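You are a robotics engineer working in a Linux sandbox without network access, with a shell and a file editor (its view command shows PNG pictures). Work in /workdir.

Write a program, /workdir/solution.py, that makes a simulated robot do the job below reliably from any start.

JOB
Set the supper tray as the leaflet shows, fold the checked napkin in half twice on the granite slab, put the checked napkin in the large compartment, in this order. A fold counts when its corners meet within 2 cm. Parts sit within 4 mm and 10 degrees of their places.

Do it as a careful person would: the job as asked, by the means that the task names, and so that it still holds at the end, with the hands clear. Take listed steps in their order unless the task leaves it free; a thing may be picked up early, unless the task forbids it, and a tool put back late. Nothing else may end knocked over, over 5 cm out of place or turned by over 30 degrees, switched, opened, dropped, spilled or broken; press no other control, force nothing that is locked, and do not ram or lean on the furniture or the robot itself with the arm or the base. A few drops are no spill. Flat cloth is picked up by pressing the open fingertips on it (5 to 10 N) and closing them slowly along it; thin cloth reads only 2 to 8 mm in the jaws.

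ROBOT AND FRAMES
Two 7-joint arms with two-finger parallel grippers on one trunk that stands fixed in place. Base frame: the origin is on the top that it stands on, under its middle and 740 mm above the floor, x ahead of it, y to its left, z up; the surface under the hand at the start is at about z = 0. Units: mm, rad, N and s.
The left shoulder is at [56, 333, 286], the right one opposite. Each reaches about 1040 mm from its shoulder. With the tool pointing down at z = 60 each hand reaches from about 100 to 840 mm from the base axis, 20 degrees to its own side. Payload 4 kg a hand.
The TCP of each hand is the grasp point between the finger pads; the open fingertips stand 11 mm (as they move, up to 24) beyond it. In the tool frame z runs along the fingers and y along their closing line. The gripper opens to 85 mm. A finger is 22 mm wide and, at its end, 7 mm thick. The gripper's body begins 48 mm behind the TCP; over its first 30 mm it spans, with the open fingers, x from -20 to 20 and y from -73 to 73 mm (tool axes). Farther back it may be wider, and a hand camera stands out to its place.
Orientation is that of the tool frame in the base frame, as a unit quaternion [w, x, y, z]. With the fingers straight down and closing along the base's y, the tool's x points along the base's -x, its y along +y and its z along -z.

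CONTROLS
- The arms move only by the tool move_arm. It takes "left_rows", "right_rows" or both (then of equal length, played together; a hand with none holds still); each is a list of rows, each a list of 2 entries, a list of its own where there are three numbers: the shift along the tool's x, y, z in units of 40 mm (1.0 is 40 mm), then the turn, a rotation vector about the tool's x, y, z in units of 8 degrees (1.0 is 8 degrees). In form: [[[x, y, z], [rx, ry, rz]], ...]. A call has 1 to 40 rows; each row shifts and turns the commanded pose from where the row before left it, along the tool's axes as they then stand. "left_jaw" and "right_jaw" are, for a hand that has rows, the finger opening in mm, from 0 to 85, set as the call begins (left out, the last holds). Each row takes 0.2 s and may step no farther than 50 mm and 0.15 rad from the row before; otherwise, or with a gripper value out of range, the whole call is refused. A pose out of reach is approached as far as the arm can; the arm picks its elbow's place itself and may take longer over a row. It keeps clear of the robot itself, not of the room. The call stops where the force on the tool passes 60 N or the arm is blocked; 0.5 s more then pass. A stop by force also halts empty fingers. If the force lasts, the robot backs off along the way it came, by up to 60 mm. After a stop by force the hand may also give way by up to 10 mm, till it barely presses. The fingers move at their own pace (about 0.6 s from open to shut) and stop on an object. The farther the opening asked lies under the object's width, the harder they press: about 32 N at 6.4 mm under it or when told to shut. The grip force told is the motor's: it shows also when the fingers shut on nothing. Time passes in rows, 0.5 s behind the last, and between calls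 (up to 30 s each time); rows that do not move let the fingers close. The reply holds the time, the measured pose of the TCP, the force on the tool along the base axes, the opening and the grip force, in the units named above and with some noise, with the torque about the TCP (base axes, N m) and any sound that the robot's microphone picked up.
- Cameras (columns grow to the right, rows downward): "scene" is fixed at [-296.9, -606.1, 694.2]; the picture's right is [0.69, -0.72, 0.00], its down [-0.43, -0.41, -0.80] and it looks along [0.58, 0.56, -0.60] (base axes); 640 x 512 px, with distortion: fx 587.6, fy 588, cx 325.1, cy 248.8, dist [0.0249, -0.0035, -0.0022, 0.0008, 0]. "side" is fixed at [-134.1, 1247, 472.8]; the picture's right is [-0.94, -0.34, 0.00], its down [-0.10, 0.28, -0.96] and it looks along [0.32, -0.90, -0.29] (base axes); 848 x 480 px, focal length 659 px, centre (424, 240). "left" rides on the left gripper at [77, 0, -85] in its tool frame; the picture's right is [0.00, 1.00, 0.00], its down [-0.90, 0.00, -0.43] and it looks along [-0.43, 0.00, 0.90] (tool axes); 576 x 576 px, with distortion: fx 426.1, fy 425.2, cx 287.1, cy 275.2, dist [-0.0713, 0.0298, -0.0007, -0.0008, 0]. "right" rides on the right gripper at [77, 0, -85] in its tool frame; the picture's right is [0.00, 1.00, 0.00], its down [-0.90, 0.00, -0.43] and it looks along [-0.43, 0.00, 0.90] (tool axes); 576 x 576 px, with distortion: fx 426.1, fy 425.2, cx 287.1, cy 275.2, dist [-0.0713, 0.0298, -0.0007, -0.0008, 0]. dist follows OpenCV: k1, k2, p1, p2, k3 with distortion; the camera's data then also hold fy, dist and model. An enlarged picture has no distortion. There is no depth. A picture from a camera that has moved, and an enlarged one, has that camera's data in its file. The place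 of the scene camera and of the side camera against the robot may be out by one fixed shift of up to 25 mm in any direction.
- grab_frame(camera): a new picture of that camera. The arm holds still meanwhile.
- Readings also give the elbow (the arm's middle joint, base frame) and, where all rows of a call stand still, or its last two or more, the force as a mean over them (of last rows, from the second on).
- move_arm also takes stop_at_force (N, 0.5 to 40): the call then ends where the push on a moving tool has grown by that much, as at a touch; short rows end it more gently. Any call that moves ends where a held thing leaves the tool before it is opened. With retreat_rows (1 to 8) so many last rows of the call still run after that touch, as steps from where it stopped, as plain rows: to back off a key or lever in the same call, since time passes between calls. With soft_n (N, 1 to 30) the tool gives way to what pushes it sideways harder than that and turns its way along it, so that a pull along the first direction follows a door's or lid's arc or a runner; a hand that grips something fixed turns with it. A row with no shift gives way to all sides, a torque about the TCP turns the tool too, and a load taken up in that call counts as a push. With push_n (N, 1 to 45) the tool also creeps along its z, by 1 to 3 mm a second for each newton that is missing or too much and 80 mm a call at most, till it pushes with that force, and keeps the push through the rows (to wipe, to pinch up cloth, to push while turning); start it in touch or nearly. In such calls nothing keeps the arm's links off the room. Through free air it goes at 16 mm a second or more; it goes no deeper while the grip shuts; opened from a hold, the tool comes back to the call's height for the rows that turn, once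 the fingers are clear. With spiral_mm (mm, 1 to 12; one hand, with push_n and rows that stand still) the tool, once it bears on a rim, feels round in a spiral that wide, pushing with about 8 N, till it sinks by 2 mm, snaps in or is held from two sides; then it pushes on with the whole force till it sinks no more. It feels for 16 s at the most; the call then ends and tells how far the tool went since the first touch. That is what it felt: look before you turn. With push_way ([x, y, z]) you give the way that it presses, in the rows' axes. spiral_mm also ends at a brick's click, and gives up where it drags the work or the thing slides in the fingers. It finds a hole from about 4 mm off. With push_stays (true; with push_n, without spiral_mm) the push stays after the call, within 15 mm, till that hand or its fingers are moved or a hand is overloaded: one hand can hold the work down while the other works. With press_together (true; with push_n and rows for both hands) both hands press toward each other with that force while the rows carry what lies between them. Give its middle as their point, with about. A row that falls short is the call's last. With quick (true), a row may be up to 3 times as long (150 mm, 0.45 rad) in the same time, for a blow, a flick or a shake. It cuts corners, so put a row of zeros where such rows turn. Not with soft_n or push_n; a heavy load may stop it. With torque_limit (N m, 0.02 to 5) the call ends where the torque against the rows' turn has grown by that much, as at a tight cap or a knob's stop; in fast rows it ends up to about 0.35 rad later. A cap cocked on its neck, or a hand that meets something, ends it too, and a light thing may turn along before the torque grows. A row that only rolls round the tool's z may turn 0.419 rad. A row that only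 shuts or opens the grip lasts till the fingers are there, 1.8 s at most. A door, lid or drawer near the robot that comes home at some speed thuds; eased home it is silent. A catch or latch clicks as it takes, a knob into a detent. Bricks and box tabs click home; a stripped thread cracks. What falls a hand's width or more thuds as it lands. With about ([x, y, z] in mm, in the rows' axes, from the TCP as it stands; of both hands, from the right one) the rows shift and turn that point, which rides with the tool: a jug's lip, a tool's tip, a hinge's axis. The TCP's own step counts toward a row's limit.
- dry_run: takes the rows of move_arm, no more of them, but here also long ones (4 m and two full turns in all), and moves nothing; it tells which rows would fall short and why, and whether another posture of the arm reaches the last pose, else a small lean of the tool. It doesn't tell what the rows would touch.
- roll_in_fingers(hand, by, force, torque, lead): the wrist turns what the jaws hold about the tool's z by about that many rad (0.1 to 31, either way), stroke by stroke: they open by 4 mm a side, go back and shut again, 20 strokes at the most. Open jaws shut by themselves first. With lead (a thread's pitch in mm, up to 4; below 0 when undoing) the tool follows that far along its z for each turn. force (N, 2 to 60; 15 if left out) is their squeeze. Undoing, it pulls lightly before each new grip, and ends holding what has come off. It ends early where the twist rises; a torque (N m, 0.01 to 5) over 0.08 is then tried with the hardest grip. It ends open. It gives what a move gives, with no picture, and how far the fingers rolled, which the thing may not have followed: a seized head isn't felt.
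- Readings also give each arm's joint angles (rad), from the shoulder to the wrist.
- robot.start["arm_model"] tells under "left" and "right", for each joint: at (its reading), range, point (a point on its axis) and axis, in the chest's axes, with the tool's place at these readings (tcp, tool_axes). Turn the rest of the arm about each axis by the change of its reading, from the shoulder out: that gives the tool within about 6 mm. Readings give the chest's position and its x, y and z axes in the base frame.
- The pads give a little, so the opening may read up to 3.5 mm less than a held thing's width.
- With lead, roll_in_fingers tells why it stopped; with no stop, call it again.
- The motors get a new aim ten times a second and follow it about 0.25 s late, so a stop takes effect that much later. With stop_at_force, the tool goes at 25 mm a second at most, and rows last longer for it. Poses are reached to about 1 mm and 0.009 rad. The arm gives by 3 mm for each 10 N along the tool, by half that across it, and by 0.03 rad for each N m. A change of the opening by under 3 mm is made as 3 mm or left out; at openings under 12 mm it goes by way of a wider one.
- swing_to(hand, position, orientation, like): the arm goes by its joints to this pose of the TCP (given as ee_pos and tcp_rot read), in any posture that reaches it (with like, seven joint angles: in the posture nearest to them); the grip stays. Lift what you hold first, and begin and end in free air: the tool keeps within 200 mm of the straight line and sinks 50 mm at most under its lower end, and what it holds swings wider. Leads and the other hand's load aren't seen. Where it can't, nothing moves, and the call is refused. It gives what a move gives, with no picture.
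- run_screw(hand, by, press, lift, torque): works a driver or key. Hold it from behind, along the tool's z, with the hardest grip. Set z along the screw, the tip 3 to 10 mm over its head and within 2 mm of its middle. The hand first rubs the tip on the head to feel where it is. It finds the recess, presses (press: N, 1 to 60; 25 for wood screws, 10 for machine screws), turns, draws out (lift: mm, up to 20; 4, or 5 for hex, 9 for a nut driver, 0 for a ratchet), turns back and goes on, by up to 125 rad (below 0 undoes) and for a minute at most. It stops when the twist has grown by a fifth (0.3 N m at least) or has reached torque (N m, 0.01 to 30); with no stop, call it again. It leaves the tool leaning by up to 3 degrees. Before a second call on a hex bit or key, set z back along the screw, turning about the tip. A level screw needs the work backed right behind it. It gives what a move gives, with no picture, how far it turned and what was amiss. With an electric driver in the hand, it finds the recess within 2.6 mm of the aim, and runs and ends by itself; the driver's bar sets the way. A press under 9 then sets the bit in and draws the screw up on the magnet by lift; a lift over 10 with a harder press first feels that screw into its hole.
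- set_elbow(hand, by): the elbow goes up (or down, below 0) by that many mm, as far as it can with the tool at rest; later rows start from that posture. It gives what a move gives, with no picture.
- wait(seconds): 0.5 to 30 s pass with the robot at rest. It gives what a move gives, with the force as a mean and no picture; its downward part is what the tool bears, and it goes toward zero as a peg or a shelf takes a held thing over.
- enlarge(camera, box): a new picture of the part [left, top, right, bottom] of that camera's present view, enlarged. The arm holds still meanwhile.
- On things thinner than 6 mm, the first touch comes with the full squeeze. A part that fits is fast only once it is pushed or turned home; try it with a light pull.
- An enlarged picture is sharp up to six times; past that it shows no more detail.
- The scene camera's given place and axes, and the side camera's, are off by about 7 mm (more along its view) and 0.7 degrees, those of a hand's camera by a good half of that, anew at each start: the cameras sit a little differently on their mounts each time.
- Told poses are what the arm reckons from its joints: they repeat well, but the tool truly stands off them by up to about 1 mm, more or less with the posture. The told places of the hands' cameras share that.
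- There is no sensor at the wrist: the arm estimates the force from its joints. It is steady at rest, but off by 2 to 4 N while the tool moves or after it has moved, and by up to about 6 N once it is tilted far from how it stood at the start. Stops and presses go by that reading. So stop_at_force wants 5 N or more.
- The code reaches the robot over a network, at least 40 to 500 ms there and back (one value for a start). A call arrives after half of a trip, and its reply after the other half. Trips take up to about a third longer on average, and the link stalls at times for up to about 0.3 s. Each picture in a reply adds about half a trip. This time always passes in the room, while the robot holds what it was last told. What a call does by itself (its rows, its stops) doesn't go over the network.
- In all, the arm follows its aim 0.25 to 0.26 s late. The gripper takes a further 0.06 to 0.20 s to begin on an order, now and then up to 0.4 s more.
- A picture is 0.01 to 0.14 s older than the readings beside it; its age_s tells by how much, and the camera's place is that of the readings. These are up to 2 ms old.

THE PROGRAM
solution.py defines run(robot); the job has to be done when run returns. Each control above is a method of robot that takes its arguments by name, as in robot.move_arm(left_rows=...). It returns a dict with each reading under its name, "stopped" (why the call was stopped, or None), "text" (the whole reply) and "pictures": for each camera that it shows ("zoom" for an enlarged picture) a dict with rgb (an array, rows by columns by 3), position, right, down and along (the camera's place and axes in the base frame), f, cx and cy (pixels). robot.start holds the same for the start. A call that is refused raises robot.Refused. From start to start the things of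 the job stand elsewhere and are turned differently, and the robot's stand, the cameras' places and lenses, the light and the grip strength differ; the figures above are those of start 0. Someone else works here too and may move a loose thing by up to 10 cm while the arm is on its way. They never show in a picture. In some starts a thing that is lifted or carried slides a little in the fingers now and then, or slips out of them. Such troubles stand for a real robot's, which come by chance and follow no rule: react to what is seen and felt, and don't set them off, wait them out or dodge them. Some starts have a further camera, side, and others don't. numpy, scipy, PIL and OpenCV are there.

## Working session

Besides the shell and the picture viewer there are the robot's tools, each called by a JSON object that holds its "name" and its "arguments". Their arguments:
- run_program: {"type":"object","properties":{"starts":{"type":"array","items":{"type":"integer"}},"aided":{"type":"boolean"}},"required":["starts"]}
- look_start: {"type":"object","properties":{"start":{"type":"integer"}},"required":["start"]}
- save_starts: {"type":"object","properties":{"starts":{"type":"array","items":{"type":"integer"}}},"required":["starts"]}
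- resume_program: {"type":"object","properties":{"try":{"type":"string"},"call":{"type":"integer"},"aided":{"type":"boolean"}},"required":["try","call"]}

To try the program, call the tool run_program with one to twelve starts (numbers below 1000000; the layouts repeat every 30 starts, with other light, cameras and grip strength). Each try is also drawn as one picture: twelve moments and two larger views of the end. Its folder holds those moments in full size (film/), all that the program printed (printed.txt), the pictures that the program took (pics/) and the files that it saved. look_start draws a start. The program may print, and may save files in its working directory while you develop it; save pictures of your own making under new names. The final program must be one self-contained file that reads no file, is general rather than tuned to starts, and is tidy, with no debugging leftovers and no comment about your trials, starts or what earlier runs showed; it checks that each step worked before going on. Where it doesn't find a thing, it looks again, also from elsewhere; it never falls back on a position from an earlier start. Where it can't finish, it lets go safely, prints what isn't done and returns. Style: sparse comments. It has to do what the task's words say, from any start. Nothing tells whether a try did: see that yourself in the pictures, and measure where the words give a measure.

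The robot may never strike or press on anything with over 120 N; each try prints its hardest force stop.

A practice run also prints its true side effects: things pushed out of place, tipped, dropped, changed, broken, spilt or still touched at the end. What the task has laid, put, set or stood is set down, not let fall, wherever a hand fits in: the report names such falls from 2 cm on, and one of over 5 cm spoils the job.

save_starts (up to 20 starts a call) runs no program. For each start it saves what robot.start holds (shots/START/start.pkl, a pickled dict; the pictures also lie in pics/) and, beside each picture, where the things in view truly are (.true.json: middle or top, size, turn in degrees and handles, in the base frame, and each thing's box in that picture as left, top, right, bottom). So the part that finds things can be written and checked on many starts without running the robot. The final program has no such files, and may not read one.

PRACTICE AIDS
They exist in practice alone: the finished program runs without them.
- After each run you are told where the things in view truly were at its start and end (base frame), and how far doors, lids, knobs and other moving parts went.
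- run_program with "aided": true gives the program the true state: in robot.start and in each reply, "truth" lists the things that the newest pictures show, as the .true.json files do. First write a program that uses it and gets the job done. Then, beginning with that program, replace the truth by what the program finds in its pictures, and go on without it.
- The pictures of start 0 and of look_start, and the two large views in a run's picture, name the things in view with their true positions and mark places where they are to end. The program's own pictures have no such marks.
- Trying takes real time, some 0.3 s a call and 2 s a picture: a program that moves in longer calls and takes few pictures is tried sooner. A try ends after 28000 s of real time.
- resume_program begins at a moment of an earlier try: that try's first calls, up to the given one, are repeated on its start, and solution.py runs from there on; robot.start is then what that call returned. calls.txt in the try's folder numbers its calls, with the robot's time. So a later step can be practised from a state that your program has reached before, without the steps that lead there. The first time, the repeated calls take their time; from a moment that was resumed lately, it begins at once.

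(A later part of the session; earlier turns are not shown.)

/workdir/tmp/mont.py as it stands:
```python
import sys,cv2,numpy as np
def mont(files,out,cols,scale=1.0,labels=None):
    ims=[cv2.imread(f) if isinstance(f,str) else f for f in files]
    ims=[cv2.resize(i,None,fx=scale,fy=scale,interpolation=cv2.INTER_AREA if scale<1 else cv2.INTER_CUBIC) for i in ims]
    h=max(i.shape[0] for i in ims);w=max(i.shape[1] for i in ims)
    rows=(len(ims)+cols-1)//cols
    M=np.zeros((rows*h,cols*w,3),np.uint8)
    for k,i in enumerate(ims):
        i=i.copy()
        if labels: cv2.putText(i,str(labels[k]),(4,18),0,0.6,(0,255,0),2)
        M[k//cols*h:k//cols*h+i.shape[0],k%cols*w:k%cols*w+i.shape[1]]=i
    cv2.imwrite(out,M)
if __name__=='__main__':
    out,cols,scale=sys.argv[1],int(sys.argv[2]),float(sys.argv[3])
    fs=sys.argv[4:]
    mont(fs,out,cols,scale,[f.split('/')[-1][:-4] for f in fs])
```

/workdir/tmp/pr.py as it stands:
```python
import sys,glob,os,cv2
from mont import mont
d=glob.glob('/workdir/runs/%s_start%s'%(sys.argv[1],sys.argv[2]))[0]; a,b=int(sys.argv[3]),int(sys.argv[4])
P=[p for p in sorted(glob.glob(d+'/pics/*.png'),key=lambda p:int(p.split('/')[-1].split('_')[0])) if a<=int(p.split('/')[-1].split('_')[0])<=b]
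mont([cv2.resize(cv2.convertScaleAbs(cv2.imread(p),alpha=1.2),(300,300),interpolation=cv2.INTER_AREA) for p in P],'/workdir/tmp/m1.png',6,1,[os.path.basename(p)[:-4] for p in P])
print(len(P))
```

View /workdir/tmp/m1.png

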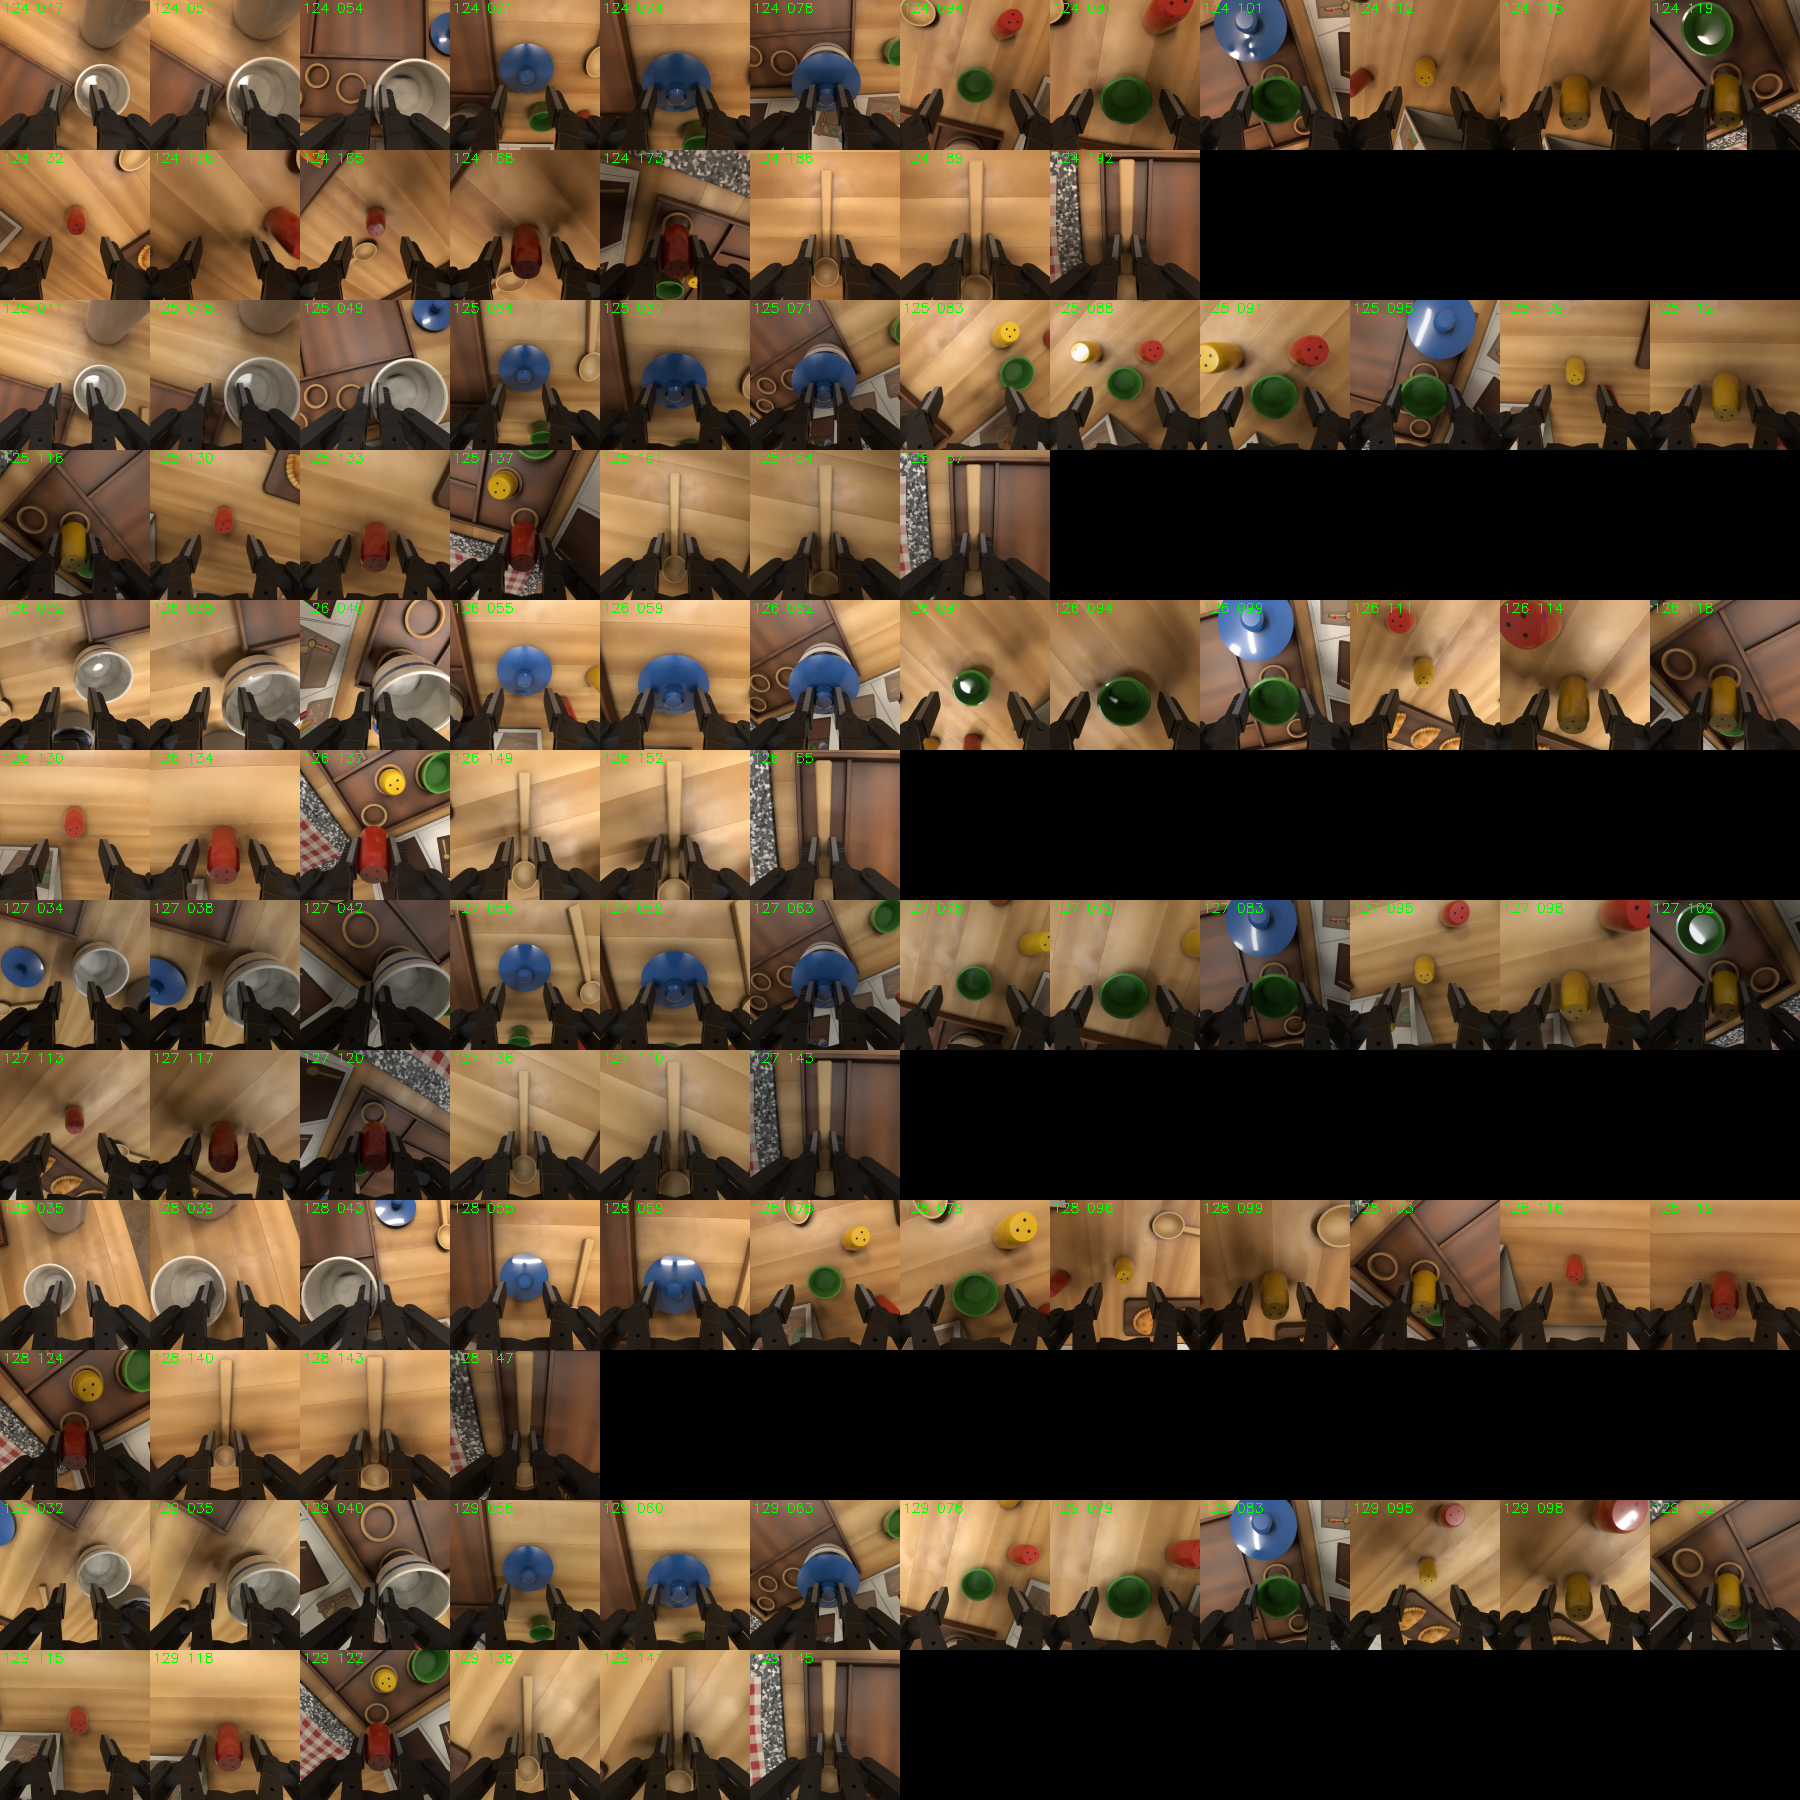

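View /workdir/tmp/m2.png

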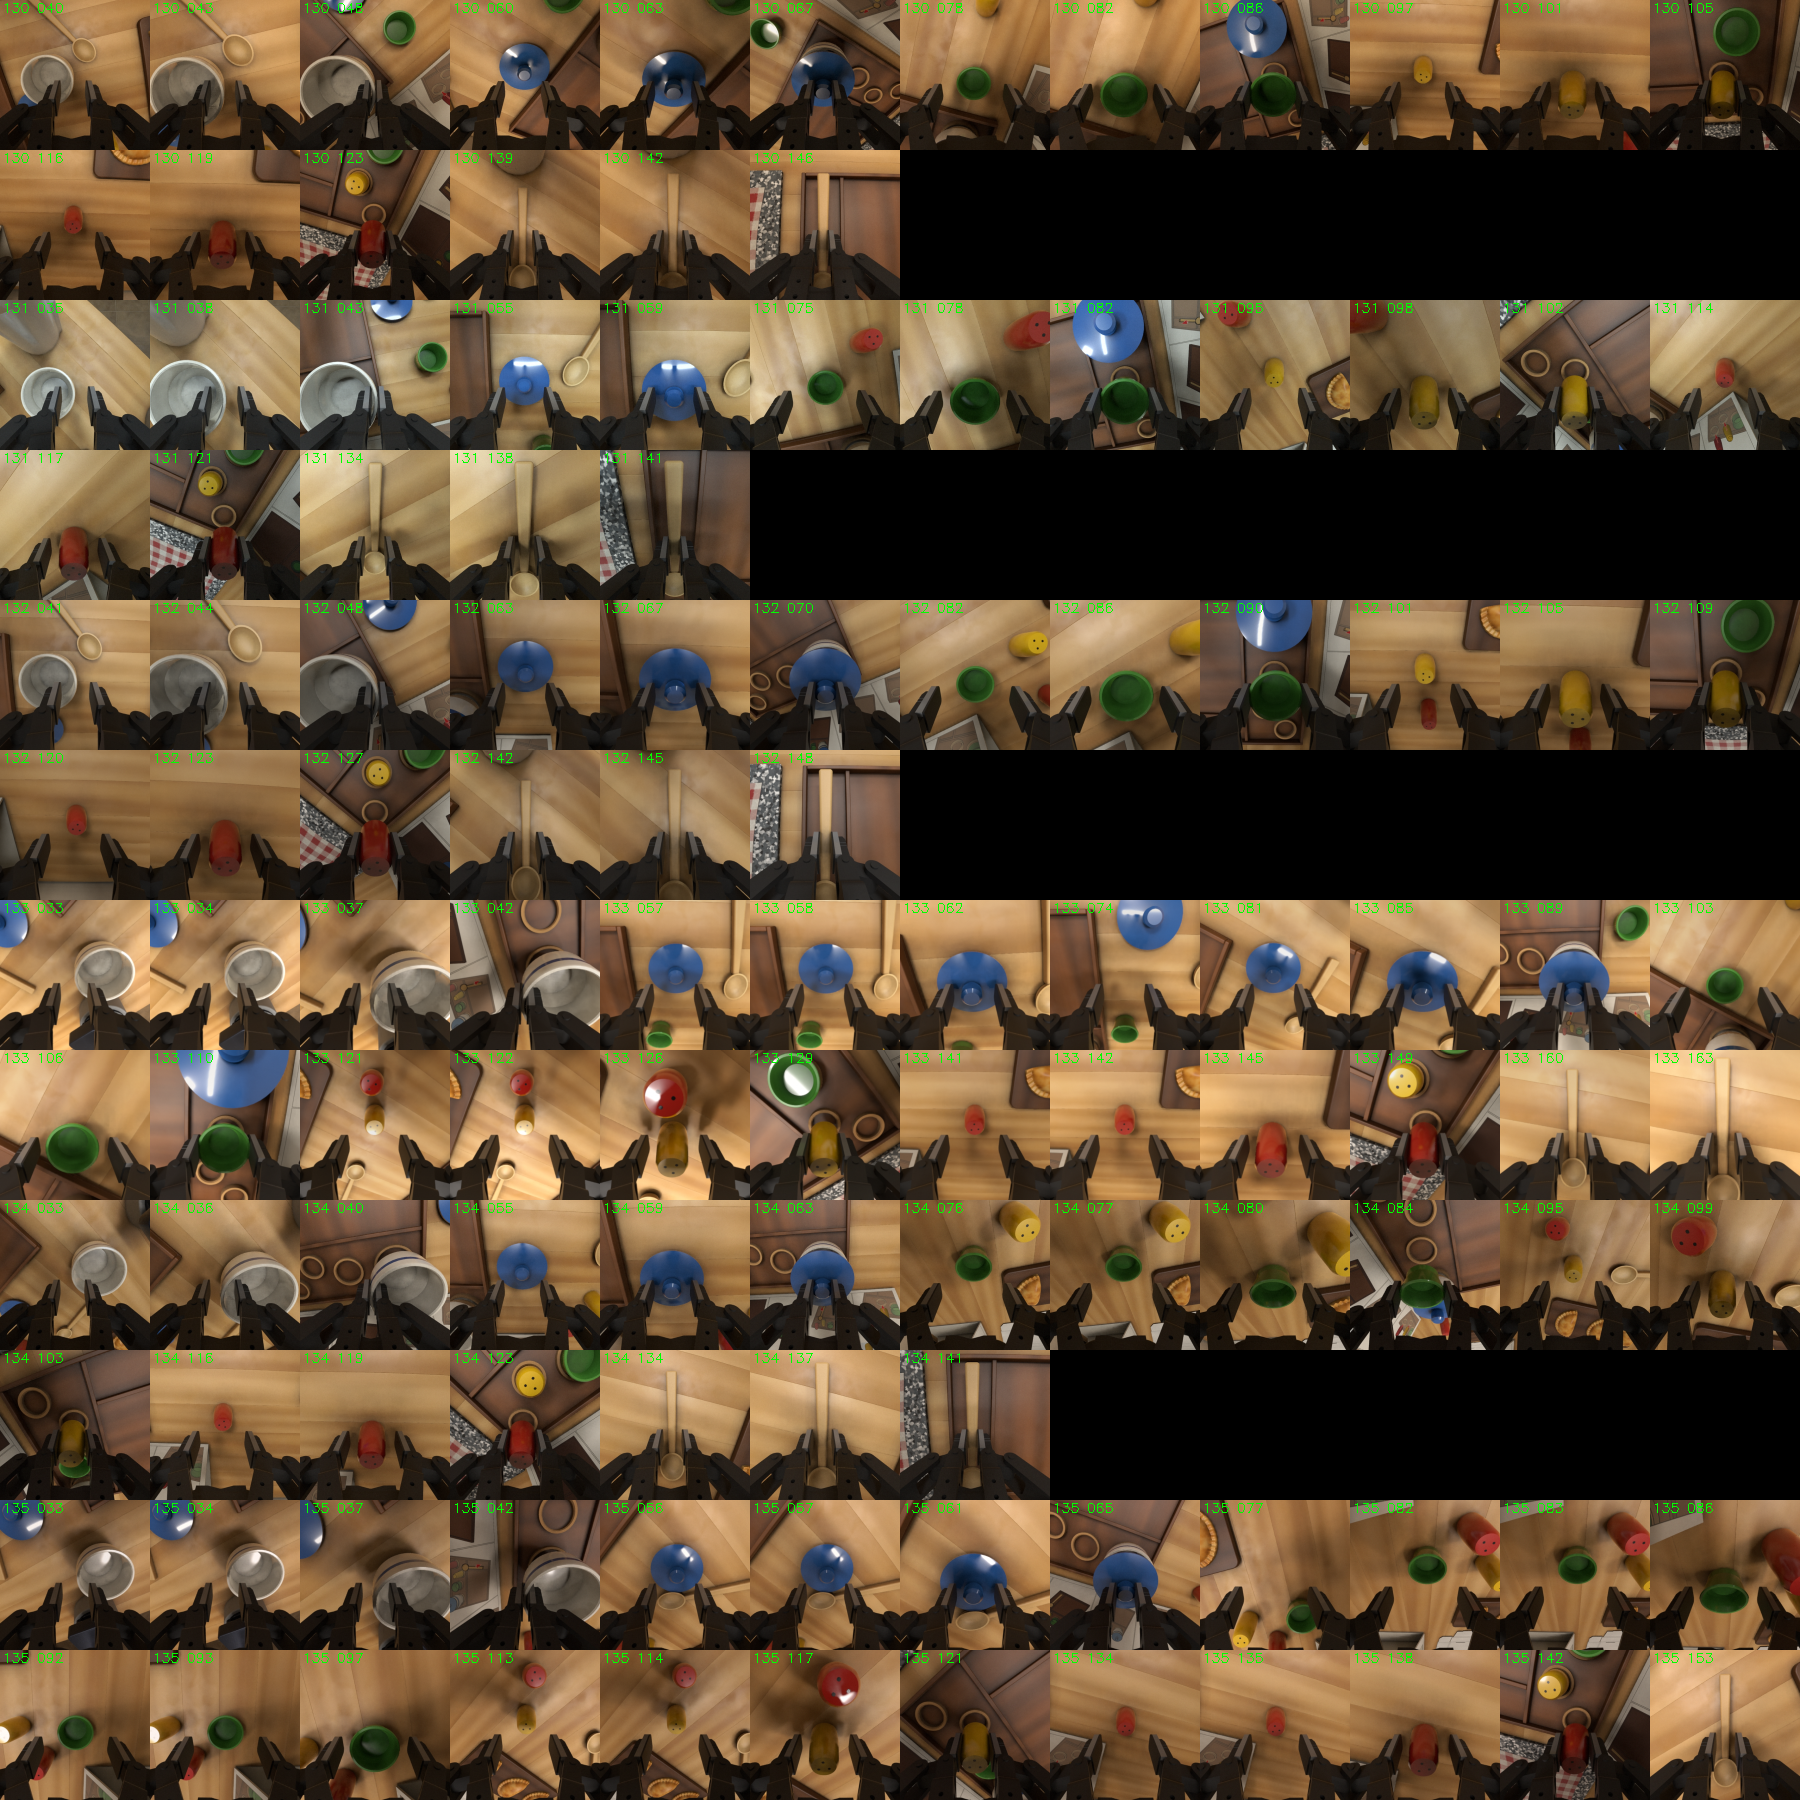

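```bash
cd /workdir/tmp && python pr.py 079 101133 52 95; sed -n 44,72p ../runs/079_start101133/calls.txt; echo; sed -n 60,84p ../runs/079_start101135/calls.txt
```

```text
11
44 117.9 s grab_frame
45 119.0 s move_arm
46 121.6 s move_arm
47 121.8 s grab_frame
48 123.3 s move_arm
49 125.1 s move_arm
50 126.5 s move_arm
51 128.0 s move_arm
52 131.6 s move_arm
53 131.8 s grab_frame
54 135.3 s move_arm
55 135.6 s grab_frame
56 139.3 s move_arm
57 139.6 s grab_frame
58 142.2 s move_arm
59 142.4 s grab_frame
60 145.6 s move_arm
61 149.6 s swing_to
62 152.2 s move_arm
63 152.5 s grab_frame
64 153.6 s move_arm
65 156.1 s move_arm
66 156.3 s grab_frame
67 157.8 s move_arm
68 163.1 s move_arm
69 163.4 s grab_frame
70 165.1 s move_arm
71 168.1 s move_arm
72 169.5 s move_arm

60 140.9 s move_arm
61 141.1 s grab_frame
62 148.5 s move_arm
63 148.7 s grab_frame
64 149.0 s grab_frame
65 150.0 s move_arm
66 152.7 s move_arm
67 152.9 s grab_frame
68 154.3 s move_arm
69 157.3 s move_arm
70 157.5 s grab_frame
71 164.0 s move_arm
72 164.2 s grab_frame
73 164.5 s grab_frame
74 165.7 s move_arm
75 168.4 s move_arm
76 168.6 s grab_frame
77 170.5 s move_arm
78 176.8 s move_arm
79 177.0 s grab_frame
80 180.3 s move_arm
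81 183.2 s move_arm
82 184.3 s move_arm
83 185.5 s move_arm
84 187.5 s move_arm
```

View /workdir/tmp/m1.png

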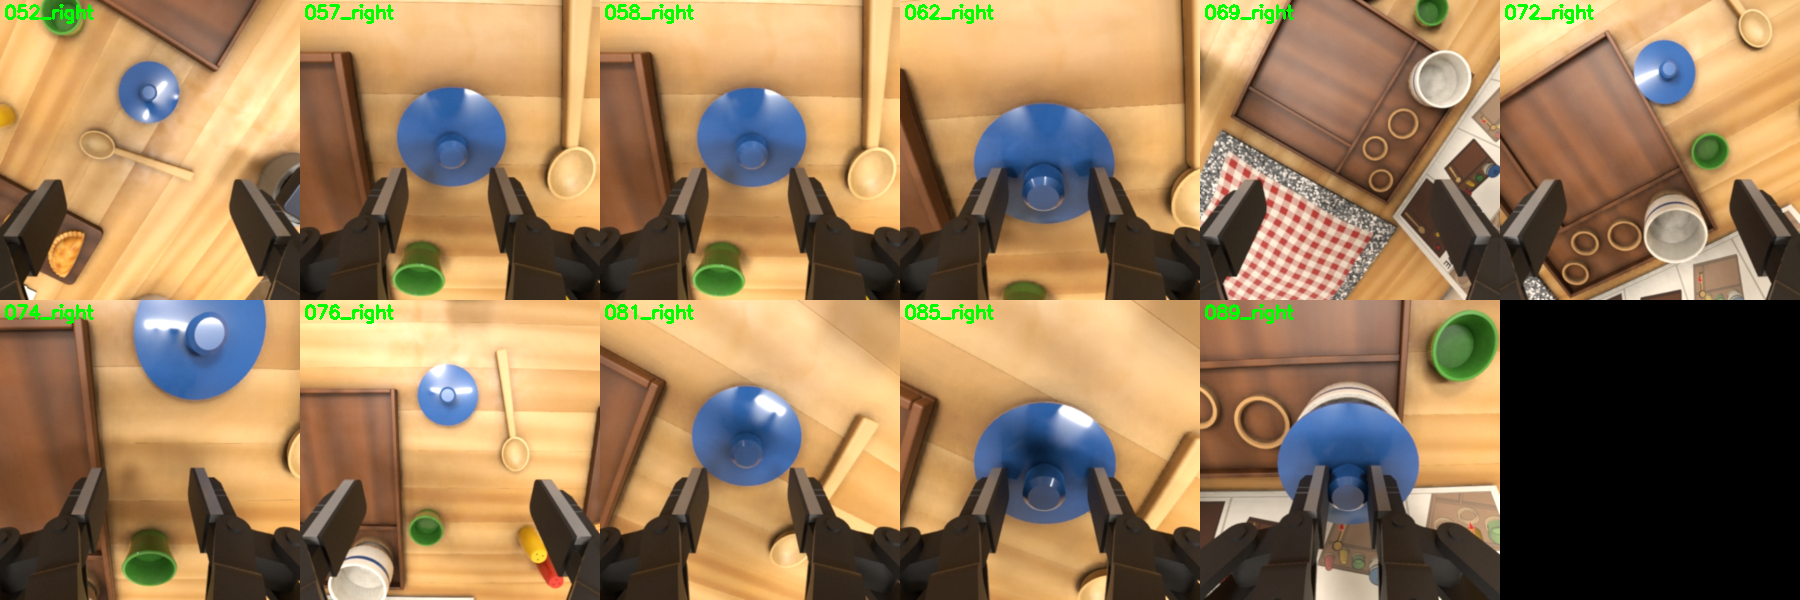

